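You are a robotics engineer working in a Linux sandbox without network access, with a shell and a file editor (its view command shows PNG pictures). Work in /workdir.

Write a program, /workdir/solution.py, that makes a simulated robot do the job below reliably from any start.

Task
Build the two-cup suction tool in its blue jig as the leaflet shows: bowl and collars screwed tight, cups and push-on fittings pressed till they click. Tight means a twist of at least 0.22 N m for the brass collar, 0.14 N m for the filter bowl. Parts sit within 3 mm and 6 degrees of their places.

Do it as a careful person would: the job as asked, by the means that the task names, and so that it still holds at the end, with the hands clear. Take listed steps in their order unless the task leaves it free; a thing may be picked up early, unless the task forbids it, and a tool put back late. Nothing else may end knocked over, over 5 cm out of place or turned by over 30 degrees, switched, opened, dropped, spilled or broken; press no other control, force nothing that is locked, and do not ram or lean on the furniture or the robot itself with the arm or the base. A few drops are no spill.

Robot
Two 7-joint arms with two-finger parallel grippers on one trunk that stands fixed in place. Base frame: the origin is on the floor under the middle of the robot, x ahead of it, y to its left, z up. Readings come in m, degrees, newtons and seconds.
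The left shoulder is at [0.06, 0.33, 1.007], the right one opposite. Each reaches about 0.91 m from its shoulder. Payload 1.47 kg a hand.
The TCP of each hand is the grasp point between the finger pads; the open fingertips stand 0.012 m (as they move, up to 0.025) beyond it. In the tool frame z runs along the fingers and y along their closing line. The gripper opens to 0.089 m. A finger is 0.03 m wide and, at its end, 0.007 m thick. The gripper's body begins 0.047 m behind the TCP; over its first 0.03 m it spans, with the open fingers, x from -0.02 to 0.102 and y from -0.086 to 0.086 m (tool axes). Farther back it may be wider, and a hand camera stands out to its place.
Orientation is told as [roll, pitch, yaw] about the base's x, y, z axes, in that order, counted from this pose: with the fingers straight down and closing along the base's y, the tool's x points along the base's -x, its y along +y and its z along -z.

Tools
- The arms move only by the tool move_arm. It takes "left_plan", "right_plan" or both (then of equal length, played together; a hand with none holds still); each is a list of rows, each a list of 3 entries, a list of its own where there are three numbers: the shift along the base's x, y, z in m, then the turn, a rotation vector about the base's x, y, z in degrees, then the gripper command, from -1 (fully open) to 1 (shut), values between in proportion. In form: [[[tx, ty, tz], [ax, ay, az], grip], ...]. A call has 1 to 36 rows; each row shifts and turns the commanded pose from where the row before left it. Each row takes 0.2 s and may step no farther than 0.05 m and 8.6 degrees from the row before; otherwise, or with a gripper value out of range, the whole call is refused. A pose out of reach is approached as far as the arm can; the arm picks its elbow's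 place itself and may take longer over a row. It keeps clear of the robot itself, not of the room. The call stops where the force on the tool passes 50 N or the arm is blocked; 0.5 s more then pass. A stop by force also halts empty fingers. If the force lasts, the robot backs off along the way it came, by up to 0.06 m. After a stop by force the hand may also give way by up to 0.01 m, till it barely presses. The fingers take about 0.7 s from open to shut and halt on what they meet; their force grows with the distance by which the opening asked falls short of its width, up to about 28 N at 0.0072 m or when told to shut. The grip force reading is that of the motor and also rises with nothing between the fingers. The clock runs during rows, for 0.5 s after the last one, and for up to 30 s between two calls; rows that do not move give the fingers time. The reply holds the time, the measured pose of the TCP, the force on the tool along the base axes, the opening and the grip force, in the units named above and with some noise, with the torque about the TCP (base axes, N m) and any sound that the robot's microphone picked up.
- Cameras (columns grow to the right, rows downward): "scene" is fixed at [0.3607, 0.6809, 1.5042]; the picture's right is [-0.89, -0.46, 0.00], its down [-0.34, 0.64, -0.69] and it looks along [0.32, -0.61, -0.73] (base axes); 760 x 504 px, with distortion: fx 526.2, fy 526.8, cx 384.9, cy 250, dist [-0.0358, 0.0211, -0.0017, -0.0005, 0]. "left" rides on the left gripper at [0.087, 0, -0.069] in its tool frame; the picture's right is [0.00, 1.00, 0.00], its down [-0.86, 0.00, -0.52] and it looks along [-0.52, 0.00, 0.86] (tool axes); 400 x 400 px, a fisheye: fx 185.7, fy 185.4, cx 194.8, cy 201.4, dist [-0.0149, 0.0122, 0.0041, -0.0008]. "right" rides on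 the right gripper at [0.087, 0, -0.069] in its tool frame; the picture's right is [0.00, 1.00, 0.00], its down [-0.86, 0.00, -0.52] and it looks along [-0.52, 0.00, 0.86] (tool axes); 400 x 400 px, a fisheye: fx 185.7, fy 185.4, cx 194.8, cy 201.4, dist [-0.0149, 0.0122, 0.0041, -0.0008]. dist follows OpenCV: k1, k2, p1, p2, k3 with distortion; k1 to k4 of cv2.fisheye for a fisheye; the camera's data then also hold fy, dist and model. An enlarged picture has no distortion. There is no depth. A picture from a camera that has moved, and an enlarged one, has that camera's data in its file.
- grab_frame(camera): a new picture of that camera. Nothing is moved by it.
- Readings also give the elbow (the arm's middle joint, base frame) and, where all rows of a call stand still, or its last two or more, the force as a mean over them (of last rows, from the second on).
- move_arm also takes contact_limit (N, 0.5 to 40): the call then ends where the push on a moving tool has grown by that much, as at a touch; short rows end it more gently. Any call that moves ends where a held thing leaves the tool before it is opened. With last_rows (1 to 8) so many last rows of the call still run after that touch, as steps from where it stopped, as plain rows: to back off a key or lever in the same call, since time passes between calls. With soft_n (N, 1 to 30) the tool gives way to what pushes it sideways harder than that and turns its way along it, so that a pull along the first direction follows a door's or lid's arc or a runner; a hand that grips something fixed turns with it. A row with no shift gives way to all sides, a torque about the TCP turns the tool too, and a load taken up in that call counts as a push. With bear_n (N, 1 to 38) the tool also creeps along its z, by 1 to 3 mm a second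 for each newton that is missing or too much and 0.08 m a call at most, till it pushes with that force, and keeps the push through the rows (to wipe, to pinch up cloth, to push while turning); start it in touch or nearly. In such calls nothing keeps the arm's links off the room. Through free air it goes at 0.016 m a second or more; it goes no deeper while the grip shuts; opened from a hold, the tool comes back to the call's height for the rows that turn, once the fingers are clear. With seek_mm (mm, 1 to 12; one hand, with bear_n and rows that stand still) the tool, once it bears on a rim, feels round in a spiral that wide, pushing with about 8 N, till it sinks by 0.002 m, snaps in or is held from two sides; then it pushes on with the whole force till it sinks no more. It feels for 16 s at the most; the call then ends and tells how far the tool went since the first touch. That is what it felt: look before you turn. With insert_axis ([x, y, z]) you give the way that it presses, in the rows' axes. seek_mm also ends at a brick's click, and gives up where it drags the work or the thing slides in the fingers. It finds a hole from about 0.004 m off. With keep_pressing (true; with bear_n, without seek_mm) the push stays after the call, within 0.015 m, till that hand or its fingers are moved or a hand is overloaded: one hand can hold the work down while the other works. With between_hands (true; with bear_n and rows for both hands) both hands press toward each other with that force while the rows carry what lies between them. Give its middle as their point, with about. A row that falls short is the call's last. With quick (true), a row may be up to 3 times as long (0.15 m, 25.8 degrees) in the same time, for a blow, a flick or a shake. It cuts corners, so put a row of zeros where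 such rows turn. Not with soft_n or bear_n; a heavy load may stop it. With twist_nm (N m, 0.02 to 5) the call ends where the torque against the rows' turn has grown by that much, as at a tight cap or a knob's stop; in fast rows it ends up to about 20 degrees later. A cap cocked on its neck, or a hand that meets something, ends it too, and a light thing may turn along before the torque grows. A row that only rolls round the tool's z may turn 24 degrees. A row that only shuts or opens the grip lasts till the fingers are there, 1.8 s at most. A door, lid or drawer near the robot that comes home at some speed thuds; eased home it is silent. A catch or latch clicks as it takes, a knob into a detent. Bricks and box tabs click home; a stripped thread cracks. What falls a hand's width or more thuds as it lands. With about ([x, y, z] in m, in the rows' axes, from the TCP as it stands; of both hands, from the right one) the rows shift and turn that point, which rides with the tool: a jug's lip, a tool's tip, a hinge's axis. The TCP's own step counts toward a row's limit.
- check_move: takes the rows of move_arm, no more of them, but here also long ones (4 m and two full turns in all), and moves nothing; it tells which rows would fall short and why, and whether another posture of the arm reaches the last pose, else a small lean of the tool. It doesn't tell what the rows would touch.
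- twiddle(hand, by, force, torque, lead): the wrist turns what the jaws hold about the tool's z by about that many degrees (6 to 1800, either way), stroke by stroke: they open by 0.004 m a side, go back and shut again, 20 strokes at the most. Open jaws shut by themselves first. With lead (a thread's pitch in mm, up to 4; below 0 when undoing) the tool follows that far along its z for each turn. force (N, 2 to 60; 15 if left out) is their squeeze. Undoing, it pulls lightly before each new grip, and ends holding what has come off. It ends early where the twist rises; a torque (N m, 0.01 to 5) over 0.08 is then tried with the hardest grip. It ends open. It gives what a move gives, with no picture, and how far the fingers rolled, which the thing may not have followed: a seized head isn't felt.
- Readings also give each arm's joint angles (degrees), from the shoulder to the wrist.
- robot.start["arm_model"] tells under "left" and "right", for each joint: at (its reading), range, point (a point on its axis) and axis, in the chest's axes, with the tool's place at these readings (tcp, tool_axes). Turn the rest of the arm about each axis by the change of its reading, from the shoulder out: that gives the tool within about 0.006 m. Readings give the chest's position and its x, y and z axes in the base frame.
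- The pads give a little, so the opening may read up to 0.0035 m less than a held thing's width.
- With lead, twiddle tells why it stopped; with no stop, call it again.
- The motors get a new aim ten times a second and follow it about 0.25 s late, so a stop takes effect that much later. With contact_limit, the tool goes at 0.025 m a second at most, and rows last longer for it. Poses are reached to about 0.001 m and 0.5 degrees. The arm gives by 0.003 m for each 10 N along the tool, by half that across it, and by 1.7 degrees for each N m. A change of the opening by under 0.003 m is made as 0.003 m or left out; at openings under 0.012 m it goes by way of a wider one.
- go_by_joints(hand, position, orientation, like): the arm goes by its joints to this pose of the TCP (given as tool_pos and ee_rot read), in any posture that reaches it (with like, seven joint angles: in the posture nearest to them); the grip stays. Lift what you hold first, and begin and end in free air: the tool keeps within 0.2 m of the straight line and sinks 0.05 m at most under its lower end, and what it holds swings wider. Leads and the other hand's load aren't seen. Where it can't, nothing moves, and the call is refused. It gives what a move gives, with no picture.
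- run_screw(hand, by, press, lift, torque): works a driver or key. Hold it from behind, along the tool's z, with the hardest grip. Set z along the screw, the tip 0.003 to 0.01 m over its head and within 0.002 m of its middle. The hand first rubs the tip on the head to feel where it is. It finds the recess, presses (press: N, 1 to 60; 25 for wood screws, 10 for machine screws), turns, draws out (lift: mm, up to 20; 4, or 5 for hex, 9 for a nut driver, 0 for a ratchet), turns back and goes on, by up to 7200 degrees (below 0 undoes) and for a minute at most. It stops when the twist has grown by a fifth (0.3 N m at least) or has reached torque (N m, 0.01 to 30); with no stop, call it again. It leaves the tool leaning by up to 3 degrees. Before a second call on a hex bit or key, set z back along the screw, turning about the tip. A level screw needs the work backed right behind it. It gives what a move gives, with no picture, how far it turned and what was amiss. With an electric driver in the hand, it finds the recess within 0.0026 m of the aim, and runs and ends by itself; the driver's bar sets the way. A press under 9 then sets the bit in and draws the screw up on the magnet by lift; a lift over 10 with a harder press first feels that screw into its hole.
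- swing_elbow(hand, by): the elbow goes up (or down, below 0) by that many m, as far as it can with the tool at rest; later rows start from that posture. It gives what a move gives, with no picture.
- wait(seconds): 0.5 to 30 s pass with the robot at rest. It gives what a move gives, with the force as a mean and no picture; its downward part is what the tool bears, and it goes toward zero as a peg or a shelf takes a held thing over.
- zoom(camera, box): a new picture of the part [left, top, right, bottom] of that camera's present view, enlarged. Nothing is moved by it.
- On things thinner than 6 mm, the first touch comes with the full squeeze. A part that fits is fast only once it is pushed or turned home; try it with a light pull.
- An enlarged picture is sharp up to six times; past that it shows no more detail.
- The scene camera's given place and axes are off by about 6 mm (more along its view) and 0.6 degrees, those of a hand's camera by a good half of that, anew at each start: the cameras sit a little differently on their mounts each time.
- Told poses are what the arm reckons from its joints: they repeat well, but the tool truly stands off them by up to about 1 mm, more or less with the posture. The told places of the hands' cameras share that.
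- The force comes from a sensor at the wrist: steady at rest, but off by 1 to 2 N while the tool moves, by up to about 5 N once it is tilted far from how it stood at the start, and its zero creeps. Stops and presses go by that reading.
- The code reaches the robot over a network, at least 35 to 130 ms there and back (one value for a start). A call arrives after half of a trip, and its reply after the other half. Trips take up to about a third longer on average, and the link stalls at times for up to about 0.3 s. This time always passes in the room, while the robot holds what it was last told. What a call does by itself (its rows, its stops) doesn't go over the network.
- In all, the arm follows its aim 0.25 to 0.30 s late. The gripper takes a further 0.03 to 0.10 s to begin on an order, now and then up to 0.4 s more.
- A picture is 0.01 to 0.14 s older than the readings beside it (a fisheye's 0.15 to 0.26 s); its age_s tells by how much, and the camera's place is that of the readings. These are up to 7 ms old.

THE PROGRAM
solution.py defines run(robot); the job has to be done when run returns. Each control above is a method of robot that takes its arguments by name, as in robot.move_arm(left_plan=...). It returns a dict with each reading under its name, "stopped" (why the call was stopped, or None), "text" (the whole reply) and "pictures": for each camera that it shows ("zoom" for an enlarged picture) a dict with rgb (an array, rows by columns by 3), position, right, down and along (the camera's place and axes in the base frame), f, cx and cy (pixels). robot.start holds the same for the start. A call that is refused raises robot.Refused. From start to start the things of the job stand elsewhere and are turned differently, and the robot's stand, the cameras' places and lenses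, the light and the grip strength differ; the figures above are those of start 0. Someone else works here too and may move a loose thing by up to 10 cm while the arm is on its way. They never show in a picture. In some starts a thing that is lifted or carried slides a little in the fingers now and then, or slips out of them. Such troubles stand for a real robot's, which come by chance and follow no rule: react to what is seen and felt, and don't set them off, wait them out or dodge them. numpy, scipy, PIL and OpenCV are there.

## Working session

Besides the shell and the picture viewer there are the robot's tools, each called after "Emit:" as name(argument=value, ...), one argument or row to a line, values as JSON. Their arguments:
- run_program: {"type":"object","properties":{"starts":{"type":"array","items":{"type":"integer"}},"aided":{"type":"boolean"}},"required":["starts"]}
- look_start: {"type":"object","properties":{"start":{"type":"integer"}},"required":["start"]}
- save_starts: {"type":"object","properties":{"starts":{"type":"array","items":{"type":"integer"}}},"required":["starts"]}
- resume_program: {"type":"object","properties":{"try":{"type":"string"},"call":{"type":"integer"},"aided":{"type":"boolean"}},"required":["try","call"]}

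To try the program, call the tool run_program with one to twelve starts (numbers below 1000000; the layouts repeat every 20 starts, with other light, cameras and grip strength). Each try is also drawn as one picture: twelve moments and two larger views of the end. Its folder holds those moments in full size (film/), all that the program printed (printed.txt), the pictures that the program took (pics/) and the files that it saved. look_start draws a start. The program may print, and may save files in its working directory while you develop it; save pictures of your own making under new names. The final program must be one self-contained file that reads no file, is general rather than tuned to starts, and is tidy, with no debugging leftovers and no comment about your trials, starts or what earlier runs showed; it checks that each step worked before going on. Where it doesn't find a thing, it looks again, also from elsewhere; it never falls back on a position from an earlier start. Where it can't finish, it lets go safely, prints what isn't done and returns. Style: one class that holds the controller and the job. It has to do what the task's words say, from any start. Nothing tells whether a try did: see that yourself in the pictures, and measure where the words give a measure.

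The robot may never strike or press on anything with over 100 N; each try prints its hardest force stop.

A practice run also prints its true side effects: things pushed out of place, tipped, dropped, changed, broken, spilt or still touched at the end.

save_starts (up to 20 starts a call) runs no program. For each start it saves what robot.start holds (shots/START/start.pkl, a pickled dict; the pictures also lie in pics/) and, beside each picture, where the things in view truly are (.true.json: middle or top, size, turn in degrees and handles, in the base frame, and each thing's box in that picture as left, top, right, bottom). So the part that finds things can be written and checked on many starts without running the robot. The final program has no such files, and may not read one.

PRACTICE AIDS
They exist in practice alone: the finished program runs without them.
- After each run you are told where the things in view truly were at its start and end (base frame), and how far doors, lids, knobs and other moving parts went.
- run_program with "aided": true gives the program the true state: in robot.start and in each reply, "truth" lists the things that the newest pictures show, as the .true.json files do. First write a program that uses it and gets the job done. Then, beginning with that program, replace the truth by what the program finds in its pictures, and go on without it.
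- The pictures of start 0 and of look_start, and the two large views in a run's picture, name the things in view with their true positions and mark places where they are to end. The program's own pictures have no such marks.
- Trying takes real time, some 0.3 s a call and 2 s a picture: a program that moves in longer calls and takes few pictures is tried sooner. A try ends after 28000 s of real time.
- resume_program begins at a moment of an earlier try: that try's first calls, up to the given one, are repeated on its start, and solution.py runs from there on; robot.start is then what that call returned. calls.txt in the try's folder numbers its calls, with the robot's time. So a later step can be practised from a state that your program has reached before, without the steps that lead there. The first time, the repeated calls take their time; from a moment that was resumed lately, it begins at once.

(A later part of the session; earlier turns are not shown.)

```bash
cd /workdir/dev/src; cat p0_head.py p0b_kinds.py
```

```text
"""Builds the two-cup suction tool in its jig, step by step as the leaflet shows.

A pose is (x, y, z, yaw, tilt): the TCP, the heading of the hand and its lean about the closing
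line, in m and degrees. A body is a part, the jig or the leaflet: a kind, a position and axes.
"""
import re
from contextlib import suppress
from copy import copy
from functools import lru_cache
from itertools import combinations, product
from types import SimpleNamespace as Record

import cv2
import numpy as np
from scipy.optimize import least_squares
from scipy.spatial.transform import Rotation

MM = 0.001
UP = np.array([0.0, 0.0, 1.0])
HANDS = ("left", "right")
OPEN = 0.089
CAMERA_AT = np.array([0.087, 0.0, -0.069])
CAMERA_AXES = np.array([[0, 1, 0], [-0.8555, 0, -0.5178], [-0.5178, 0, 0.8555]]).T
UPRIGHT_ARM = [0, 0, 0, 90, 0, 70, 0]
CORNERS = np.array(list(product((-1.0, 1.0), repeat=3)))
RINGS = np.array([[np.cos(a), np.sin(a), z] for a in np.arange(24) * np.pi / 12 for z in (-1, 1)])


def turn(vector):
    """The matrix of a rotation vector in degrees."""
    return Rotation.from_rotvec(vector, degrees=True).as_matrix()


def attitude(poses):
    """The tool's axes at one pose or many."""
    yaw, tilt = np.radians(poses[..., 3]), np.radians(poses[..., 4])
    cy, sy, ct, st = np.cos(yaw), np.sin(yaw), np.cos(tilt), np.sin(tilt)
    rows = [[-cy * ct, -sy, -cy * st], [-sy * ct, cy, -sy * st], [st, 0 * st, -ct]]
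    return np.moveaxis(np.array(rows), (0, 1), (-2, -1))


def heading(vector):
    return np.degrees(np.arctan2(vector[..., 1], vector[..., 0]))


def unit(vectors):
    return vectors / (np.linalg.norm(vectors, axis=-1, keepdims=True) + 1e-12)


def wrap(angle):
    return (angle + 180) % 360 - 180


def raised(pose, height, way=UP):
    return pose + np.append(height * way, (0, 0))


def between(start, goal, pace=0.04, swing=7.5):
    """Evenly spaced poses after start, up to goal."""
    step = goal - start
    count = int(np.ceil(max(np.linalg.norm(step[:3]) / pace, np.hypot(*step[3:]) / swing, 1)))
    return start + np.arange(1, count + 1)[:, None] / count * step


def box(xs, ys, zs, paint=None, axes=np.eye(3), origin=(0, 0, 0)):
    """A solid from its extents in mm."""
    low, high = np.sort(np.array([xs, ys, zs], float)).T * MM
    return Record(centre=np.array(origin) * MM + axes @ (low + high) / 2, axes=axes,
                  half=(high - low) / 2, round=False, paint=paint)


def drum(radius, zs, paint=None, x=0, y=0):
    """An upright cylinder, in mm."""
    solid = box((x - radius, x + radius), (y - radius, y + radius), zs, paint)
    solid.round = True
    return solid


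def placed(solids, position, axes, margin=0.0):
    """The solids of a body, moved to its place and grown by a margin."""
    return [Record(centre=position + axes @ s.centre, axes=axes @ s.axes, half=s.half + margin,
                   round=s.round, paint=s.paint) for s in solids]


def distance(points, solid):
    """Signed distances of points from a solid."""
    local = (points - solid.centre) @ solid.axes
    if solid.round:
        over = np.stack([np.hypot(local[:, 0], local[:, 1]) - solid.half[0],
                         np.abs(local[:, 2]) - solid.half[2]], 1)
    else:
        over = np.abs(local) - solid.half
    return np.linalg.norm(np.maximum(over, 0), axis=1) + np.minimum(over.max(1), 0)


def top_of(solid):
    return solid.centre[2] + np.abs(solid.axes[2]) @ solid.half


def skin(solid, spacing):
    """Points on the surface of a solid, its edges included."""
    counts = np.ceil(2 * solid.half / spacing).astype(int) + 1
    grid = np.stack(np.meshgrid(*(np.linspace(-1, 1, n) for n in counts)), -1).reshape(-1, 3)
    grid = grid[np.abs(grid).max(1) > 0.999]
    if solid.round:
        flat = grid[:, :2]
        flat *= (np.abs(flat).max(1) / np.maximum(np.hypot(*flat.T), 1e-9))[:, None]
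    return solid.centre + (grid * solid.half) @ solid.axes.T


def fingertip(width):
    """How far the fingertips stand beyond the TCP at an opening."""
    return np.sqrt(0.055 ** 2 - (width / 2 - 0.009) ** 2) - 0.030


def hand_solids(width):
    """Fingers, links, body and camera of a hand, in the tool's axes."""
    half, tip = width / 2 / MM, fingertip(width) / MM
    knuckle = np.array([54 + 0.74 * half, np.interp(half, (0, 27, 45), (-41, -55, -72))])
    solids = [box((-27, 27), (-52, 52), (-82, -47)), box((-35, 35), (-52, 52), (-135, -82)),
              box((-58, -33), (-15, 15), (-120, -83)),
              box((-14, 14), (-14, 14), (-27, 0), axes=turn([0, -31, 0]), origin=(84, 0, -73)),
              box((-60, 0), (-6, 6), (-6, 6), axes=turn([0, -33, 0]), origin=(82, 0, -90))]
    for side in (-1, 1):
        solids.append(box((-15.5, 15.5), side * np.array([half, half + 7]), (tip - 11, tip)))
        solids.append(box((-15.5, 15.5), side * np.array([half, half + 14]), (tip - 40, tip - 11)))
        solids.append(box((-15, 15), side * np.array([half, half + 18]), (-50, tip - 40)))
        for start in (np.array([half + 18, tip - 45]), np.array([50, knuckle[1] - 22])):
            span = (knuckle - start) * (side, 1)
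            axes = turn([np.degrees(np.arctan2(span[1], span[0])), 0, 0])
            inward = side * (-10 if span[1] < 0 else 10)
            solids.append(box((-8, 8), (0, np.hypot(*span)), (0, inward), axes=axes,
                              origin=(0, side * start[0], start[1])))
    return solids


@lru_cache(maxsize=None)
def hand_points(millimetres):
    """Points on the outside of a hand at an opening."""
    return np.vstack([skin(solid, 0.007 if solid.centre[2] > -0.09 else 0.014)
                      for solid in hand_solids(millimetres * MM)])


def hidden(points, eye, solids):
    """Which points lie behind or inside any of the solids, seen from the eye."""
    result = np.zeros(len(points), bool)
    for solid in solids:
        half = solid.half - 0.3 * MM
        if half.min() <= 0:
            continue
        start, ray = (eye - solid.centre) @ solid.axes, (points - eye) @ solid.axes + 1e-12
        ends = np.sort([(-half - start) / ray, (half - start) / ray], 0)
        enter, leave = ends[0].max(1), ends[1].min(1)
        if solid.round:
            a, b = (ray[:, :2] ** 2).sum(1), ray[:, :2] @ start[:2]
            square = b ** 2 - a * (start[:2] @ start[:2] - half[0] ** 2)
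            root = np.sqrt(np.maximum(square, 0))
            enter, leave = np.maximum(enter, (-b - root) / a), np.minimum(leave, (-b + root) / a)
        result |= (enter < leave) & (enter < 1) & (leave > 0)
    return result


def contours(solid, eye, spacing):
    """Points on the edges and the outline of a solid, and the edges' directions there."""
    half, points, ways, lines = solid.half, [], [], []
    if solid.round:
        angles = np.linspace(0, 2 * np.pi, max(12, int(2 * np.pi * half[0] / spacing)), endpoint=False)
        ring = np.stack([np.cos(angles), np.sin(angles), 0 * angles], 1)
        for level in {-half[2], half[2]}:
            points.append(ring * half[0] + level * UP)
            ways.append(np.cross(UP, ring))
        local = (eye - solid.centre) @ solid.axes
        spread = np.arccos(min(half[0] / np.hypot(*local[:2]), 1))
        for angle in np.arctan2(local[1], local[0]) + np.array([-spread, spread]):
            lines.append((half[0] * np.array([np.cos(angle), np.sin(angle), 0]), 2))
    else:
        lines = [(np.roll([0, a, b], axis) * half, axis) for axis in range(3) for a in (-1, 1) for b in (-1, 1)]
    for middle, axis in lines:
        count = int(2 * half[axis] / spacing)
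        way = np.tile(np.eye(3)[axis], (count, 1))
        points.append(middle + way * ((np.arange(count)[:, None] + 0.5) / max(count, 1) * 2 - 1) * half[axis])
        ways.append(way)
    return solid.centre + np.vstack(points) @ solid.axes.T, np.vstack(ways) @ solid.axes.T


def pixels(view, points):
    local = (points - view.position) @ view.axes
    return view.f * local[..., :2] / np.maximum(local[..., 2:], 0.01) + view.middle


def sample(image, places):
    """The image's values at pixel places of any shape."""
    flat = places.reshape(-1, 2).astype(np.float32)
    padded = np.vstack([flat, np.zeros((512 - len(flat) % 512, 2), np.float32)]).reshape(-1, 512, 2)
    values = cv2.remap(image, padded, None, cv2.INTER_LINEAR, borderMode=cv2.BORDER_REPLICATE)
    return values.reshape(-1, *image.shape[2:])[:len(flat)].reshape(*places.shape[:-1], *image.shape[2:])


def moved(points, change, pivot, axes=np.eye(3)):
    """Points after a shift (mm) and a turn (degrees) about a pivot, both told in the given axes."""
    return (points - pivot) @ turn(axes @ change[3:6]).T + pivot + axes @ change[:3] * MM


def shifted(body, change, pivot, axes=np.eye(3)):
    """A body after the same kind of change."""
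    return Record(kind=body.kind, position=moved(body.position, change, pivot, axes),
                  axes=turn(axes @ change[3:6]) @ body.axes)


def grid(half, step, dimensions):
    return np.array(list(product(np.arange(-half, half + step / 2, step), repeat=dimensions)))


def on_level(view, places, level):
    """The points at a height that pixel places show."""
    rays = np.concatenate([(places - view.middle) / view.f, np.ones_like(places[..., :1])], -1) @ view.axes.T
    return view.position + rays * ((level - view.position[2]) / np.minimum(rays[..., 2:], -1e-3))


def silhouette(view, solid):
    """The corners, in pixels, of the convex outline of a solid."""
    corners = (RINGS if solid.round else CORNERS) * solid.half @ solid.axes.T + solid.centre
    return cv2.convexHull(pixels(view, corners).astype(np.float32))[:, 0]


def cover(view, solids):
    """A mask of the pixels that solids take up."""
    mask = np.zeros(view.image.shape[:2], np.uint8)
    for solid in solids:
        if ((solid.centre - view.position) @ view.axes[:, 2]) > 0:
            cv2.fillConvexPoly(mask, np.round(16 * silhouette(view, solid)).astype(np.int32), 1, shift=4)
    return mask > 0


def stack(paint, radius, low, high, below=0.0, above=0.0, x=0, y=0):
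    """A cylinder with chamfers at its lower and upper ends, in mm."""
    solids, middle = [drum(radius, (low + below, high - above), paint, x, y)], (low + high) / 2
    if below:
        solids.append(drum(radius - below, (low, middle), paint, x, y))
    if above:
        solids.append(drum(radius - above, (middle, high), paint, x, y))
    return solids


def bore(radius, *levels, x=0):
    """The rims of a hole."""
    return [drum(radius, (level, level), "hole", x) for level in levels]


def part(look, hull, **traits):
    """A kind of part: how it looks, the room that it takes and how it is handled."""
    height = max(solid.centre[2] + solid.half[2] for solid in hull)
    return Record(**{"look": look, "hull": hull, "height": height, "girth": 2 * hull[0].half[:2],
                     "round": hull[0].round, "either_way": False, "mark": look[0].paint, "squeeze": 0.01, "give": 0.001, **traits})


def tube(paint, radius, height, chamfer, hole, **traits):
    """A kind of part that is the same at both ends."""
    look = stack(paint, radius, 0, height, chamfer, chamfer) + bore(hole, 0, height)
    return part(look, [drum(radius, (0, height))], either_way=True, **traits)


BAR = ([box((-20, 20), (-147, 147), (-9.2, -0.8), "black"), drum(17.9, (0, 1.5), "steel", y=60)]
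       + stack("steel", 13.3, 1.5, 9, 0, 0.8, y=60) + stack("steel", 4, 9, 23, 0, 1.2, y=60)
       + stack("brass", 5, 0, 10.5, 0, 1.5)
       + [s for x in (-10, 10) for s in stack("brass", 3, 0, 10.3, 0, 1.2, x, -60)]
       + [s for y in (-125, 125) for s in stack("steel", 5, 0, 78.5, y=y) + stack("steel", 4, 78.5, 91, 0, 1.2, y=y)])
STAND = [box((-44, 44), (-169, 169), (-66, -58), "steel"), drum(31.5, (-52, -44), "steel"), drum(18, (-44, -10), "black")]
STAND += [box((-26.5, 26.5), (126 * side, 154 * side), (-58, -1), "blue") for side in (-1, 1)]
SCREWS = [drum(4, (-58, -55), x=x, y=y) for x in (-36, 36) for y in (-161, 161)]
KINDS = {
    "jig": Record(look=BAR, hull=BAR + STAND + SCREWS),
    "filter": tube("cream", 9, 30, 0.8, 4.9),
    "bush": tube("white", 13, 16, 0, 6.1),
    "spring": part([drum(9.6, (1.5, 22.5), "green")] + bore(6.1, 1.5, 22.5), [drum(9.8, (0, 24))], either_way=True),
    "sleeve": tube("black", 12, 26, 0.8, 5.8),
    "collar": tube("brass", 21, 12, 1, 6.3),
    "bowl": part([drum(17.2, (0, 12), "dark")] + stack("clear", 17, 12, 44, 0, 3) + bore(15.2, 0), [drum(17.5, (0, 44))]),
    "sensor": part([drum(12, (0, 10), "steel")] + stack("yellow", 12, 10, 36, 0, 2) + bore(5, 0), [drum(12, (0, 36))], mark="yellow"),
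    "silencer": part([drum(9, (0, 8.3), "brass")] + stack("orange", 9, 8.3, 28, 0, 3) + bore(4, 0), [drum(9, (0, 28))], mark="orange"),
    "ejector": part([box((-19, 19), (-13, 13), (0, 26), "blue"), drum(4, (26, 35), "brass")] + bore(3, 0, x=-10) + bore(3, 0, x=10),
                    [box((-19, 19), (-13, 13), (0, 26)), drum(4, (26, 35))]),
    "cup": part([drum(27, (7.3, 8.3), "red"), drum(22, (0, 23.5), "red"), drum(27, (23, 24), "red"), drum(25.4, (24, 24), "inner"),
                 drum(18, (16.1, 16.1), "inner"), drum(4.2, (14.2, 14.2), "inner")] + bore(4, 0),
                [drum(27, (0, 24))], squeeze=0.017, give=0.014),
}
SHEET = [box((-1, 1), (-210, 210), (0, 297), axes=turn([0, lean, 0]), origin=(x, 0, 0)) for x, lean in ((0, 30), (297, -30))]
KINDS["leaflet"] = Record(hull=SHEET + [box((0, 297), (-210, 210), (0, 1))])
COUNTS = {"filter": 1, "bowl": 1, "sensor": 1, "ejector": 1, "silencer": 1, "bush": 2, "spring": 2, "sleeve": 2, "collar": 2, "cup": 2}


def step(kind, along, entry, rest, seat, bite=None, tips=12, click=False, twist=None, run=None):
    """A part's place along the bar, and the heights of its foot: at the pin's tip, let down, and home.

    It is safe on its pin once it has sunk by the bite, and is pressed with the fingertips so far
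    apart. A thread runs for about so many degrees and is tightened to a twist in N m.
    """
    return Record(kind=kind, along=along * MM, entry=entry * MM, rest=rest * MM, seat=seat * MM,
                  bite=(bite or min((entry - rest) / 2, 22)) * MM, tips=tips * MM, click=click,
                  twist=twist, run=run, foot=None, done=False)


def leaflet_steps():
    """The leaflet's steps in their order, each with the places that it fills."""
    steps = [[step("filter", 60, 23, 9, 9)], [step("bowl", 60, 39, 7, 2.2, bite=32, twist=0.19, run=1070)],
             [step("sensor", 0, 10.5, 1.2, 0, tips=0, click=True)], [step("ejector", -60, 10.3, 1.2, 0, tips=13, click=True)],
             [step("silencer", -60, 35, 27.2, 26, tips=0, click=True)]]
    stems = [("bush", 0, 0, {}), ("spring", 16, 16, {}), ("sleeve", 40, 40, {}),
             ("collar", 75.2, 66, {"twist": 0.29, "run": 2250}), ("cup", 79.2, 78, {"tips": 44, "click": True})]
    return steps + [[step(kind, y, 91, rest, seat, **how) for y in (125, -125)] for kind, rest, seat, how in stems]


TILTS = (0, 10, 20, 30, 40, -15, -30)
STEEP_TILTS = range(-40, 65, 5)
FLANKS = ((100, 120, 140), (220, 240, 260))
SKEWS = (0, -15, 15, -30, 30, 45)
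BY_CORNER = (1, 1)
OFFSETS = [*product((0, -0.007, 0.007), (0, 0.006)), BY_CORNER]
TIPPING_TILTS = (45, 55, 60, -45, -35, -30)
PECKS = [np.zeros(3)] + [far * turn([0, 0, angle])[0] for far, count in ((0.0018, 6), (0.0036, 9))
                         for angle in np.arange(count) * 360 / count]
SLIDES = np.array([(x, 0, z, 0, 0, 0) for x, z in product(range(-20, 21), range(-4, 21)) if z <= 4 or x >= -2])
HOVER = 0.07
LIFT = 0.022
GAP = 0.004
PAD = 0.0155
BENCH = 0.64
BAR_TOP = 0.066
PLATE_TOP = 0.008
HUES = np.array([[1 / 3, 1 / 3, 1 / 3], [1, 0, -1], [-0.5, 1, -0.5]]).T

# Each paint's brightness, red against blue and green against both, as logarithms of its ratio
# to the table's colour: their middles, then their spreads.
PAINTS = {
    "table": ((-0.04, 0.00, 0.00), (0.13, 0.022, 0.013)),
    "black": ((-0.8, 0.00, -0.01), (0.3, 0.03, 0.017)),
    "dark": ((-0.72, -0.02, -0.02), (0.25, 0.035, 0.02)),
    "steel": ((0.15, -0.01, -0.01), (0.4, 0.03, 0.016)),
    "clear": ((0.00, -0.08, 0.02), (0.18, 0.033, 0.015)),
    "white": ((0.25, 0.055, 0.008), (0.28, 0.025, 0.012)),
    "cream": ((0.00, 0.29, 0.075), (0.35, 0.06, 0.02)),
    "brass": ((0.00, 0.68, 0.16), (0.45, 0.17, 0.04)),
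    "orange": ((-0.46, 0.82, 0.06), (0.16, 0.15, 0.035)),
    "yellow": ((-0.18, 1.28, 0.45), (0.22, 0.3, 0.13)),
    "red": ((-0.57, 0.82, -0.36), (0.25, 0.17, 0.08)),
    "green": ((-0.52, -0.18, 0.47), (0.3, 0.09, 0.15)),
    "blue": ((-0.25, -0.70, 0.00), (0.3, 0.17, 0.045)),
}


def middle(body):
    return body.position + body.axes[:, 2] * KINDS[body.kind].height / 2


def solids_of(body, which="hull", margin=0.0):
    return placed(getattr(KINDS[body.kind], which), body.position, body.axes, margin)


def resting(kind, axes, point):
    """A part that rests in a given attitude with its middle above a point."""
    position = point + lift_of(kind, axes[2]) * UP - axes[:, 2] * KINDS[kind].height / 2
    return Record(kind=kind, position=position, axes=axes)


def postures(kind):
    """The attitudes in which a part can rest on the table, grouped by the face that is down."""
    known = KINDS[kind]
    ends = [np.eye(3)] if known.either_way else [np.eye(3), turn([180, 0, 0])]
    sides = [turn([90, 0, 0])] if known.round else [turn([90, 0, 0]), turn([0, 90, 0])]
    half, whole = ([turn([0, 0, yaw]) for yaw in range(0, span, 15)] for span in (180, 360))
    return ([[spin @ end for spin in (half[:1] if known.round else half)] for end in ends]
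            + [[spin @ side for spin in (half if known.either_way else whole)] for side in sides])


def lift_of(kind, normal):
    """The height of a resting part's middle, when a direction in its own axes points up."""
    known = KINDS[kind]
    return np.abs(normal) @ [*known.girth, known.height] / 2


def slimmest(kind):
    return min(*KINDS[kind].girth, KINDS[kind].height)


def upright(body):
    return body.axes[2, 2] > 0.9 or (KINDS[body.kind].either_way and body.axes[2, 2] < -0.9)


def in_hand(body, position, axes):
    """A body in the axes of a tool whose fingers have centred it."""
    held = Record(kind=body.kind, position=(body.position - position) @ axes, axes=axes.T @ body.axes)
    held.position[1] -= middle(held)[1]
    return held


def in_room(held, position, axes):
    return Record(kind=held.kind, position=position + axes @ held.position, axes=axes @ held.axes)


def setting(held, normal, points, yaws):
    """The poses at which a held part rests on points, a direction in its own axes pointing up."""
    up = held.axes @ normal
    poses = np.zeros((len(yaws), 5))
    poses[:, 3], poses[:, 4] = yaws, np.degrees(np.arctan2(up[0], -up[2]))
    poses[:, :3] = points + lift_of(held.kind, normal) * UP - attitude(poses) @ middle(held)
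    return poses


def touching(point, tips, yaws, tilts):
    """The poses at which the fingertips, so far apart, bear from above on a point."""
    poses = np.array([(0, 0, 0, yaw, tilt) for yaw in yaws for tilt in tilts], float).reshape(-1, 5)
    edge = np.outer(-np.sign(poses[:, 4]), (PAD, 0, 0)) + (0, 0, fingertip(tips))
    poses[:, :3] = point - (attitude(poses) @ edge[..., None])[..., 0]
    return poses


def behind(points, way, yaw, tilt, share):
    """The pose at which the shut fingers stand ready to shove a part's points, down to a share of its height."""
    low, high, across = points[:, 2].min(), points[:, 2].max(), np.cross(UP, way)
    fingers = hand_points(0) @ attitude(np.array([0, 0, 0, yaw, tilt])).T
    level = low + share * (high - low) - fingers[:, 2].min()
    fingers = fingers[fingers[:, 2] + level < high + 0.003]
    place = way * ((points @ way).min() - (fingers @ way).max() - GAP) + across * (points.mean(0) - fingers.mean(0)).dot(across)
    return np.array([*place[:2], level, yaw, tilt])


def pinch(body, yaw, tilt, tipping=False, offset=(0, 0)):
    """How the hand takes a resting part from a side: to carry it as it is, or to tip it over.

    The pads reach as far over the part as keeps them off its support, before and after. Where
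    there is no room for that, they stand off by an offset, ahead and up, or hold it by their corners.
    """
    block = solids_of(body)[0]
    pose, side = np.array([0, 0, 0, yaw, tilt], float), np.sign(tilt) or 1
    ahead, across, _ = attitude(pose * (1, 1, 1, 1, 0)).T
    standing = block.round and abs(body.axes[2, 2]) > 0.5
    length, width = (2 * (block.half[0] if standing else np.abs(way @ block.axes) @ block.half) for way in (ahead, across))
    if abs(across @ body.axes[:, 2]) > 0.5:
        block.centre = middle(body)
        width += (KINDS[body.kind].height - 2 * block.half[2]) * abs(across @ body.axes[:, 2])
    height = 2 * np.abs(block.axes[2]) @ block.half
    sine, cosine, tip = abs(np.sin(np.radians(tilt))), np.cos(np.radians(tilt)), fingertip(width)
    if tipping:
        forward, low = length / 2 - max(0.0025, length - 0.036) - PAD * cosine, max(0.0015, height - 0.034)
    else:
        forward = PAD * (cosine - 1 + abs(tilt) / 45)
        low = max(0.002, height - 0.02) if standing or not block.round else 0.002
    forward, low = forward + offset[0], low + offset[1] * min(height / 0.03, 1)
    if offset == BY_CORNER:
        forward, low = PAD * cosine - 0.003, max(height - 0.009, 0.002)
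    pose[:3] = block.centre + side * (forward - tip * sine) * ahead + (low - height / 2 + PAD * sine + tip * cosine) * UP
    return Record(pose=pose, width=width, tipping=tipping, offset=offset, held=in_hand(body, pose[:3], attitude(pose)),
                  normal=(-side * ahead if tipping else UP) @ body.axes)
```

```bash
cd /workdir/dev/src; cat p1_motion.py p2_vision.py p3_look.py
```

```text
class Builder:
    """Drives both arms and their cameras through the job."""

    def __init__(self, robot):
        self.robot = robot
        self.now = robot.start
        self.clicked = False
        self.last_seen = None
        self.errand = None
        self.shunned = []
        self.arms = {hand: self.describe_arm(hand) for hand in HANDS}
        self.table = Record(z=0.74, front=0.3, sides=(-0.54, 0.8))
        self.jig = None
        self.leaflet = None
        self.loose = []
        self.sought = set()
        self.steps = leaflet_steps()

    # ---- arms: readings and plain moves

    def describe_arm(self, hand):
        model, chest = self.robot.start["arm_model"][hand], np.array(self.now["chest position"])
        axes = np.array(model["axis"], float)
        points = np.array(model["point"]) + chest
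        side = np.sign(points[0, 1])
        return Record(zero=np.radians(model["at"]), limits=np.radians(model["range"]).T,
                      points=points, axes=axes / np.linalg.norm(axes, axis=1)[:, None],
                      tcp=np.array(model["tcp"]) + chest, tool=np.array(model["tool_axes"]).T,
                      shoulder=points[0], rest=np.array([0.36, side * 0.39, 1.08, 180, 0]),
                      parked=False, yaw=180.0, way=UP, opening=OPEN, load=None, move=None, lens=None,
                      eye=np.zeros(6), tare=np.zeros((2, 3)))

    def call(self, control, **arguments):
        reply = getattr(self.robot, control)(**arguments)
        if "left_tool_pos" in reply:
            self.now = reply
            self.clicked |= bool(re.search("heard:.*(snap|click)", reply["text"]))
        return reply

    def tool(self, hand):
        """The measured position and axes of the tool."""
        axes = Rotation.from_euler("xyz", self.now[hand + "_ee_rot"], degrees=True).as_matrix()
        return np.array(self.now[hand + "_tool_pos"]), axes * (-1, 1, -1)

    def pose(self, hand):
        """The measured pose, its yaw counted on from the last one asked for."""
        position, axes = self.tool(hand)
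        yaw = self.arms[hand].yaw + wrap(heading(axes[:, 1]) - 90 - self.arms[hand].yaw)
        return np.array([*position, yaw, np.degrees(np.arctan2(axes[2, 0], -axes[2, 2]))])

    def joints(self, hand):
        return np.radians(self.now[hand + "_joint angles"])

    def width(self, hand):
        return self.now[hand + "_width"]

    def tare(self, hand):
        """Takes what the wrist of the resting hand reads as nothing."""
        self.arms[hand].tare = np.zeros((2, 3))
        self.arms[hand].tare = self.felt(hand, 0.5) @ self.tool(hand)[1]

    def felt(self, hand, seconds=0.0):
        """Force and torque on the tool, after a wait."""
        if seconds:
            self.call("wait", seconds=seconds)
        return np.array([self.now[hand + "_force"], self.now[hand + "_moment"]]) - self.arms[hand].tare @ self.tool(hand)[1].T

    def play(self, hand, rows, **limits):
        """Plays rows of a shift and a turn; tells whether all of them ran."""
        command = 1 - 2 * self.arms[hand].opening / OPEN
        rows = [[[float(v) for v in shift], [float(v) for v in spin], float(command)]
                for shift, spin in rows]
        self.arms[hand].parked = False
        for first in range(0, len(rows), 36):
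            if self.call("move_arm", **{hand + "_plan": rows[first:first + 36]}, **limits)["stopped"]:
                return False
        return True

    def rows(self, hand, poses):
        position, axes = self.tool(hand)
        places = np.vstack([position, poses[:, :3]])
        frames = np.concatenate([axes[None], attitude(poses)])
        spins = Rotation.from_matrix(frames[1:] @ frames[:-1].transpose(0, 2, 1))
        return list(zip(np.diff(places, axis=0), spins.as_rotvec(degrees=True)))

    def move(self, hand, poses, settle=1, **limits):
        """Runs the tool through poses, one a row; tells whether it got to the last."""
        rows = self.rows(hand, poses) + [(np.zeros(3), np.zeros(3))] * settle
        done = self.play(hand, rows, **limits)
        if done:
            self.arms[hand].yaw = poses[-1, 3]
        else:
            nearest = np.abs(wrap(poses[:, 3] - self.pose(hand)[3])).argmin()
            self.arms[hand].yaw = poses[nearest, 3]
        return done

    def line(self, hand, goal, pace=0.04, **limits):
        return self.move(hand, between(self.pose(hand), goal, pace), **limits)

    def shift(self, hand, vector, pace=0.04, **limits):
        """Shifts the commanded pose, so that a push in force stays."""
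        count = int(np.ceil(max(np.linalg.norm(vector) / pace, 1)))
        return self.play(hand, [(np.array(vector) / count, np.zeros(3))] * count, **limits)

    def grip(self, hand, opening):
        self.arms[hand].opening = float(np.clip(opening, 0, OPEN))
        self.shift(hand, np.zeros(3))

    # ---- arms: kinematics, clearance and travel

    def forward(self, hand, joints):
        """Tool position, tool axes, Jacobian and joint places for rows of joint angles."""
        arm = self.arms[hand]
        frame, offset = np.tile(np.eye(3), (len(joints), 1, 1)), np.zeros((len(joints), 3))
        spins = Rotation.from_rotvec(((joints - arm.zero)[..., None] * arm.axes).reshape(-1, 3))
        spins = spins.as_matrix().reshape(-1, 7, 3, 3)
        axes, places = np.empty((2, len(joints), 7, 3))
        for i in range(7):
            axes[:, i], places[:, i] = frame @ arm.axes[i], frame @ arm.points[i] + offset
            frame = frame @ spins[:, i]
            offset = places[:, i] - frame @ arm.points[i]
        position = frame @ arm.tcp + offset
        jacobian = np.concatenate([np.cross(axes, position[:, None] - places), 0.3 * axes], 2)
        return position, frame @ arm.tool, jacobian.transpose(0, 2, 1), places

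    def nearer(self, hand, joints, poses, straighten=0.0):
        """One least-norm step of the joints toward poses, and the miss before it."""
        position, axes, jacobian, _ = self.forward(hand, joints)
        spin = Rotation.from_matrix(attitude(poses) @ axes.transpose(0, 2, 1)).as_rotvec()
        miss = np.hstack([poses[:, :3] - position, 0.3 * spin])
        bias = -straighten * joints * (0, 0, 1, 0, 0, 0, 0)
        wanted = miss[..., None] - jacobian @ bias[..., None]
        gram = jacobian @ jacobian.transpose(0, 2, 1) + 1e-4 * np.eye(6)
        step = bias + (jacobian.transpose(0, 2, 1) @ np.linalg.solve(gram, wanted))[..., 0]
        step /= np.maximum(np.abs(step).max(1, keepdims=True) / 0.6, 1)
        return joints + step, np.linalg.norm(miss, axis=1)

    def solve(self, hand, poses):
        """Elbow-up joint angles for poses, and their strain: infinite where out of reach."""
        joints = np.tile(np.radians(UPRIGHT_ARM), (len(poses), 1))
        position = self.forward(hand, joints[:1])[0][0]
        start = np.array([*position, 180, 0])
        for share in np.minimum(np.arange(1, 13) / 8, 1):
            joints, miss = self.nearer(hand, joints, start + share * (poses - start), 0.3)
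        degrees = np.degrees(joints)
        strain = (np.maximum(70 - degrees[:, 3], 0) / 25) ** 2 + 2 * (degrees[:, 3] < 43) + (degrees[:, 2] / 50) ** 2
        strain += (degrees[:, 4] / 100) ** 2 + (np.maximum(np.abs(degrees[:, 6]) - 130, 0) / 40) ** 2
        return joints, np.where((miss < 0.002) & self.sound(hand, joints, 0.14), strain, np.inf)

    def follow(self, hand, joints, poses):
        """The joint angles that the arm takes through poses, or None if it cannot."""
        joints, path = joints[None], []
        for pose in poses:
            for _ in range(6):
                joints, miss = self.nearer(hand, joints, pose[None])
                if miss[0] < 0.003:
                    break
            if miss[0] > 0.003 or (path and np.abs(joints[0] - path[-1]).max() > 0.7):
                return None
            path.append(joints[0])
        return np.array(path) if self.sound(hand, np.array(path), 0.04).all() else None

    def sound(self, hand, joints, spare):
        """Whether postures keep off the joints' limits and the arm's links off the room."""
        low, high = self.arms[hand].limits
        good = ((joints > low + spare) & (joints < high - spare)).all(1)
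        good &= joints[:, 3] > np.radians(12) + spare
        position, axes, _, places = self.forward(hand, joints)
        elbow, wrist, along = places[:, 3], places[:, 4], axes[..., 2]
        balls = [(elbow, 0.085), ((elbow + wrist) / 2, 0.08), (wrist, 0.085),
                 (position - 0.25 * along, 0.055), (position - 0.17 * along, 0.05)]
        solids = self.obstacles()
        for centre, radius in balls:
            good &= centre[:, 2] - radius > self.table.z + 0.01
            good &= centre[:, 1] - radius > self.table.sides[0]
            good &= self.gap(centre[:, None], solids, radius + 0.01) > radius
        return good

    def obstacles(self, without=()):
        """The solids of all that is known to stand on the table, with margins."""
        if self.jig is None:
            return [box((300, 1300), (-900, 900), (700, 930)), box((820, 1300), (-900, 900), (700, 1040))]
        bodies = [(self.jig, 0.0015), (self.leaflet, 0.01)]
        bodies += [(part, 0.0015) for part in self.mounted(without)] + [(part, 0.002) for part in self.loose]
        return [solid for body, margin in bodies if body and not any(body is other for other in without)
                for solid in solids_of(body, margin=margin)]

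    def on_bar(self, site, foot):
        """The part of a site with its foot at a height above the bar."""
        return Record(kind=site.kind, position=self.jig.position + self.jig.axes @ (0, site.along, foot), axes=self.jig.axes)

    def mounted(self, without=()):
        return [self.on_bar(site, site.foot) for sites in self.steps for site in sites
                if site.foot is not None and not any(site is other for other in without)]

    @staticmethod
    def gap(clouds, solids, far):
        """The least distance from each cloud of points to any solid, up to far."""
        least = np.full(len(clouds), far, float)
        points = clouds.reshape(-1, 3)
        low, high = points.min(0), points.max(0)
        for solid in solids:
            reach = np.abs(solid.axes) @ solid.half + far
            if (solid.centre + reach < low).any() or (solid.centre - reach > high).any():
                continue
            near = np.flatnonzero(points[:, 2] < solid.centre[2] + reach[2])
            near = near[(np.abs(points[near, :2] - solid.centre[:2]) < reach[:2]).all(1)]
            if len(near):
                np.minimum.at(least, near // clouds.shape[1], distance(points[near], solid))
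        return least

    def clearance(self, poses, points, without=(), far=0.015):
        """How far points that ride with the tool stay from the things on the table."""
        clouds = poses[:, None, :3] + points @ attitude(poses).transpose(0, 2, 1)
        return np.minimum(self.gap(clouds, self.obstacles(without), far), clouds[..., 2].min(1) - self.table.z)

    def outline(self, hand):
        """Points on the hand and on what it holds."""
        points, load = hand_points(round(self.width(hand) / MM)), self.arms[hand].load
        return points if load is None else np.vstack([points, self.cargo(load)])

    @staticmethod
    def cargo(body):
        return np.vstack([skin(s, 0.007) for s in solids_of(body)])

    def skimming(self, start, goal, points):
        """The corner poses of the straight way from start to goal that stays lowest."""
        track = np.vstack([start, between(start, goal, 0.02)])
        track[:, 2], tight = min(start[2], goal[2]), np.arange(len(track))
        for _ in range(20):
            tight = tight[self.clearance(track[tight], points) < 0.0145]
            if not len(tight):
                break
            track[tight, 2] += 0.012
        levels = np.pad(track[:, 2], 1, mode="edge")
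        levels = np.max([levels[:-2], levels[1:-1], levels[2:]], 0)
        levels[[0, -1]] = np.maximum(levels[[0, -1]], (start[2], goal[2]))
        track[:, 2] = np.minimum(np.maximum.accumulate(levels), np.maximum.accumulate(levels[::-1])[::-1])
        return [track[0], *track[1:-1][np.abs(np.diff(track[:, 2], 2)) > 1e-6], track[-1], goal]

    def ways(self, hand, start, goal, points):
        """Lists of corner poses from start to goal, the plainest first; a load is carried low."""
        shoulder = self.arms[hand].shoulder

        def drawn_in(pose, level):
            arm = pose[:2] - shoulder[:2]
            x, y = shoulder[:2] + arm * min(1, 0.55 / np.linalg.norm(arm))
            return np.array([max(x, self.table.front + 0.13) if self.arms[hand].load else x, y, level, pose[3], 0])

        def above(pose, level, backward):
            way = -attitude(pose)[:, 2] if backward else UP
            return pose + np.append(way * max(level - pose[2], 0) / way[2], (0, 0))

        if self.arms[hand].load:
            yield self.skimming(start, goal, points)
        levels = self.table.z + np.array([0.13, 0.17, 0.2, 0.23, 0.27, 0.34])
        levels = [max(start[2], goal[2]), *levels[levels > min(start[2], goal[2])]]
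        for backward, level in product((False, True), levels):
            over_start, over_goal = above(start, level, backward), above(goal, level, backward)
            inner = [drawn_in(start, over_start[2]), drawn_in(goal, over_goal[2])]
            yield [over_start, over_goal, goal]
            yield [over_start, drawn_in((start + goal) / 2, max(over_start[2], over_goal[2])), over_goal, goal]
            yield [over_start, *inner, over_goal, goal]
            yield [*inner, goal]

    def routes(self, hand, joints, start, goal, points):
        """The clear ways from start to goal as rows of poses; last those that are tight or swivel the elbow."""
        margin, awkward = min(0.012, self.clearance(np.array([start, goal]), points).min() - MM), []
        for corners in self.ways(hand, start, goal, points):
            legs = [(a, b) for a, b in zip([start] + corners, corners) if np.abs(a - b).max() > 1e-4]
            legs = legs or [(start, goal)]
            poses = np.vstack([np.vstack([between(a, b, 0.03 if self.arms[hand].load else 0.04), b]) for a, b in legs])
            room = min(self.clearance(between(a, b, 0.015, 6), points).min() for a, b in legs)
            path = self.follow(hand, joints, poses) if room >= min(margin, 0.005) else None
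            if path is None or path[:, 3].min() < min(0.65, joints[3] - 0.06, path[-1, 3] - 0.06):
                continue
            if room >= margin and abs(path[-1, 2]) < 0.9:
                yield poses
            else:
                awkward.append((room, poses))
        yield from (poses for _, poses in sorted(awkward, key=lambda way: -way[0]))

    def in_reach(self, hand, poses):
        """Asks the robot whether it would get through poses."""
        stride = -(-len(poses) // 36)
        rows = self.rows(hand, poses[::-stride][::-1])
        plan = [[shift.tolist(), spin.tolist(), 0] for shift, spin in rows]
        return "fall short" not in self.robot.check_move(**{hand + "_plan": plan})["text"]

    def travel(self, hand, goal, must=True):
        """Takes a hand through free air to a pose, with the other hand out of its way."""
        self.park(HANDS[1 - HANDS.index(hand)])
        self.errand = (hand, goal)
        return self.run_to(hand, goal, must)

    def run_to(self, hand, goal, must=True):
        """Takes a hand to a pose by the first clear way; tells whether there was one."""
        if abs(self.joints(hand)[2]) > 0.45:
            self.call("swing_elbow", hand=hand, by=0.3)
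        for poses in self.routes(hand, self.joints(hand), self.pose(hand), goal, self.outline(hand)):
            if self.in_reach(hand, poses):
                self.arms[hand].way = UP
                if self.move(hand, poses, settle=2):
                    return True
                raise RuntimeError(f"the {hand} arm was stopped on its way: {self.now['stopped']}")
        if must:
            raise RuntimeError(f"the {hand} arm has no clear way")
        return False

    def park(self, hand):
        """Brings an arm to its rest pose, elbow up."""
        arm = self.arms[hand]
        if arm.parked:
            return
        x, y, z, yaw, _ = self.pose(hand)
        if (z < self.table.z + (0.29 if self.jig else 0.24) or x > 0.65) and not self.run_to(hand, arm.rest, must=False):
            self.run_to(hand, np.array([min(x, 0.55), y, arm.rest[2], yaw, 0]))
        posture = self.solve(hand, arm.rest[None])[0][0]
        if np.abs(self.joints(hand) - posture).max() > 0.2:
            self.call("go_by_joints", hand=hand, position=arm.rest[:3].tolist(),
                      orientation=[0, 0, 180], like=np.degrees(posture).tolist())
        arm.yaw, arm.parked = 180.0, True

    # ---- cameras: pictures and the fitting of edges

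    def view(self, hand, picture):
        """A picture with its camera's corrected place, ready for measuring."""
        image = cv2.GaussianBlur(picture["rgb"].astype(np.float32), (0, 0), 0.7)
        told = np.array([picture["right"], picture["down"], picture["along"]]).T
        view = Record(hand=hand, image=image / np.median(image), f=picture["f"], told=(picture["position"], told),
                      middle=np.array([picture["cx"], picture["cy"]]), tool=self.tool(hand),
                      fingers=placed(hand_solids(self.width(hand))[5:] + hand_solids(0)[:1], *self.tool(hand), 1.5 * MM))
        return self.corrected(view, self.arms[hand].eye)

    @staticmethod
    def corrected(view, eye):
        position, axes = view.told
        view.position, view.axes = position + axes @ eye[:3] * MM, axes @ turn(eye[3:])
        return view

    def zoom(self, hand, points):
        """An enlarged picture that holds the given points."""
        arm = self.arms[hand]
        arm.lens = arm.lens or self.robot.grab_frame(camera=hand)["pictures"][hand]
        position, axes = self.tool(hand)
        local = (points - position - axes @ CAMERA_AT) @ axes @ CAMERA_AXES
        flat = np.clip(local[:, :2] / np.maximum(local[:, 2:], 0.02), -1.4, 1.4)
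        middle, half = (flat.max(0) + flat.min(0)) / 2, max(np.ptp(flat, axis=0).max() / 2, 0.17)
        corners = middle + half * np.array([[[-1, -1], [-1, 1]], [[1, -1], [1, 1]]])
        radius = np.linalg.norm(corners, axis=2, keepdims=True) + 1e-9
        bent = corners / radius * np.arctan(radius) * arm.lens["f"] + (arm.lens["cx"], arm.lens["cy"])
        edges = bent[0, :, 0].max(), bent[:, 0, 1].max(), bent[1, :, 0].min(), bent[:, 1, 1].min()
        reply = self.robot.zoom(camera=hand, box=[int(round(v)) for v in np.clip(edges, 0, 400)])
        return self.view(hand, reply["pictures"]["zoom"])

    @staticmethod
    def edges(view, solids, others=()):
        """The points of the solids' edges that a view should show, with their normals in it."""
        scale = np.linalg.norm(solids[0].centre - view.position) / view.f
        spacing = max(4 * scale, 0.8 * MM)
        found = [contours(solid, view.position, spacing) for solid in solids]
        points, ways = np.vstack([f[0] for f in found]), np.vstack([f[1] for f in found])
        open_to_view = np.repeat([s.paint == "inner" and unit(view.position - s.centre) @ s.axes[:, 2] > 0.65
                                  for s in solids], [len(f[0]) for f in found])
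        places = pixels(view, points)
        along = pixels(view, points + 0.1 * MM * ways) - places
        keep = ((places > 6) & (places < np.array(view.image.shape[1::-1]) - 6)).all(1)
        keep &= open_to_view | ~hidden(points, view.position, solids)
        keep &= ~hidden(points, view.position, [*others, *view.fingers])
        return Record(view=view, points=points[keep], normals=unit(along[keep][:, ::-1] * (1, -1)),
                      length=keep.sum() * spacing / MM)

    @staticmethod
    def contrast(edge, places):
        """From 0 to 1: how clearly the picture changes across the edges, put at these places."""
        image, normals = edge.view.image, 1.5 * edge.normals
        across = np.linalg.norm(sample(image, places + normals) - sample(image, places - normals), axis=-1)
        normals = normals[:, ::-1] * (1, -1)
        along = np.linalg.norm(sample(image, places + normals) - sample(image, places - normals), axis=-1)
        excess = np.maximum(across - along, 0)
        return excess / (excess + 0.2)

    @staticmethod
    def seek(edge, places, reach):
        """The offsets in pixels from places to the likeliest edges across them, and their weights."""
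        steps = np.arange(-np.ceil(2 * reach + 2), np.ceil(2 * reach + 2) + 0.1, 0.5)
        lines = places[:, None] + steps[:, None] * edge.normals[:, None]
        aside = (edge.normals[:, ::-1] * (1, -1))[:, None]
        profile = sum(sample(edge.view.image, lines + side * aside) for side in (-1.5, 0, 1.5)) / 3
        slope = np.linalg.norm(profile[:, 4:] - profile[:, :-4], axis=2)
        left, mid, right = slope[:, :-2], slope[:, 1:-1], slope[:, 2:]
        merit = mid / (mid + 0.15) * ((mid >= left) & (mid > right)) * np.exp(-0.5 * (steps[3:-3] / reach) ** 2)
        index = np.arange(len(places)), merit.argmax(1)
        left, mid, right = left[index], mid[index], right[index]
        offsets = steps[3:-3][index[1]] + 0.25 * np.clip((right - left) / (2 * mid - left - right + 1e-9), -1, 1)
        return offsets, (mid / (mid + 0.15)) ** 2 * (merit[index] > 0.02)

    def fit(self, edges, where, spread, start=None, reaches=(4, 3, 2, 1.5, 1.5)):
        """The change that lays edges best onto their pictures, and the share that then lies on one.

        where(edge, change) gives an edge's pixels; spread tells how far each unknown may well be off.
        """
        spread = np.array(spread, float)
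        change = np.zeros(len(spread)) if start is None else np.array(start, float)
        free = np.flatnonzero(spread)
        for reach in reaches:
            places = [where(edge, change) for edge in edges]
            offsets, weights = map(np.concatenate, zip(*(self.seek(e, p, reach) for e, p in zip(edges, places))))
            slopes = np.array([np.concatenate([((where(e, change + nudge) - p) * e.normals).sum(1) / 0.01
                                               for e, p in zip(edges, places)])
                               for nudge in 0.01 * np.eye(len(spread))[free]]).T
            step = np.zeros(len(free))
            for _ in range(4):
                trust = weights / (1 + ((offsets - slopes @ step) / (0.5 * reach)) ** 2) ** 2
                normal = slopes.T @ (slopes * trust[:, None]) + np.diag(spread[free] ** -2)
                step = np.linalg.solve(normal, slopes.T @ (trust * offsets) - change[free] / spread[free] ** 2)
            change[free] += step
        share = np.mean((np.abs(offsets - slopes @ step) < 1.5) & (weights > 0.12)) if len(offsets) else 0.0
        return change, share

    def search(self, edge, where, changes):
        """The one of many changes that brings edges onto the most contrast."""
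        places = np.array([where(edge, change) for change in changes])
        return changes[self.contrast(edge, places).mean(1).argmax()]

    # ---- cameras: where to look from

    def viewpoints(self, hand, point, bearings, tilts, ranges, slants):
        """Poses from which a hand's camera looks at a point, each with its strain and line of sight.

        A bearing is a yaw counted from the arm's direction; a slant lies between fingers and sight.
        """
        bearing, tilt, far, slant = (a.ravel() for a in np.meshgrid(bearings, tilts, ranges, np.radians(slants)))
        poses = np.zeros((len(far), 5))
        poses[:, 3], poses[:, 4] = heading(point - self.arms[hand].shoulder) + bearing, tilt
        axes = attitude(poses)
        sight = np.cos(slant)[:, None] * axes[..., 2] - np.sin(slant)[:, None] * axes[..., 0]
        poses[:, :3] = point - far[:, None] * sight - axes @ CAMERA_AT
        return poses, self.solve(hand, poses)[1], sight

    def go_to_best(self, hand, poses, costs):
        """Travels to the cheapest pose that is clear and can be got to."""
        tried = 0
        for index in np.argsort(costs)[:min(np.isfinite(costs).sum(), 60)]:
            if self.clearance(poses[index][None], self.outline(hand), far=0.03)[0] > 0.025:
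                if self.travel(hand, poses[index], must=False):
                    return True
                tried += 1
                if tried == 4:
                    break
        return False

    def look_down(self, hand, point, height, bearings=(150, 180, 210)):
        """Brings a hand's camera as nearly above a point as it will go."""
        poses, strain, sight = self.viewpoints(hand, point, bearings, (10, 20, 30, 40), height, (10, 20))
        turning = np.abs(poses[:, 3] - self.pose(hand)[3]) / 400
        return self.go_to_best(hand, poses, strain + 6 * np.hypot(*sight[:, :2].T) ** 2 + turning)

    def look_aslant(self, hand, point, bearings):
        """Brings a hand's camera near a point, to look at it from halfway between above and beside."""
        poses, strain, sight = self.viewpoints(hand, point, bearings, (-20, -10, 0, 10), (0.2, 0.24), (10, 20))
        return self.go_to_best(hand, poses, strain + 10 * np.abs(sight[:, 2] + 0.8))

    @staticmethod
    def square(point, half):
        return point + half * np.array([[1, 1, 0], [1, -1, 0], [-1, 1, 0], [-1, -1, 0]])

    def bar_views(self, hand):
        """Pictures of both halves of the bar from four sides."""
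        views, jig = [], self.jig
        for bearings, lean in (((20, 35, 50), -20), ((100, 120, 140), 10), ((170, 190, 210), 35), ((310, 325, 340), -20)):
            poses, strain, _ = self.viewpoints(hand, jig.position, bearings, lean + np.arange(-15, 16, 5),
                                               (0.26, 0.29, 0.33), (5, 15, 25))
            far = np.linalg.norm(poses[:, :3] - jig.position, axis=1)
            if self.go_to_best(hand, poses, strain + np.abs(poses[:, 4] - lean) / 20 + 10 * far):
                for side in (-1, 1):
                    ends = np.array([[x, y * side, z] for x, y, z in ((-30, 0, 0), (30, 0, 0), (-30, 158, 0), (30, 158, 0), (0, 135, 100))])
                    views.append(self.zoom(hand, jig.position + ends * MM @ jig.axes.T))
        return views
```

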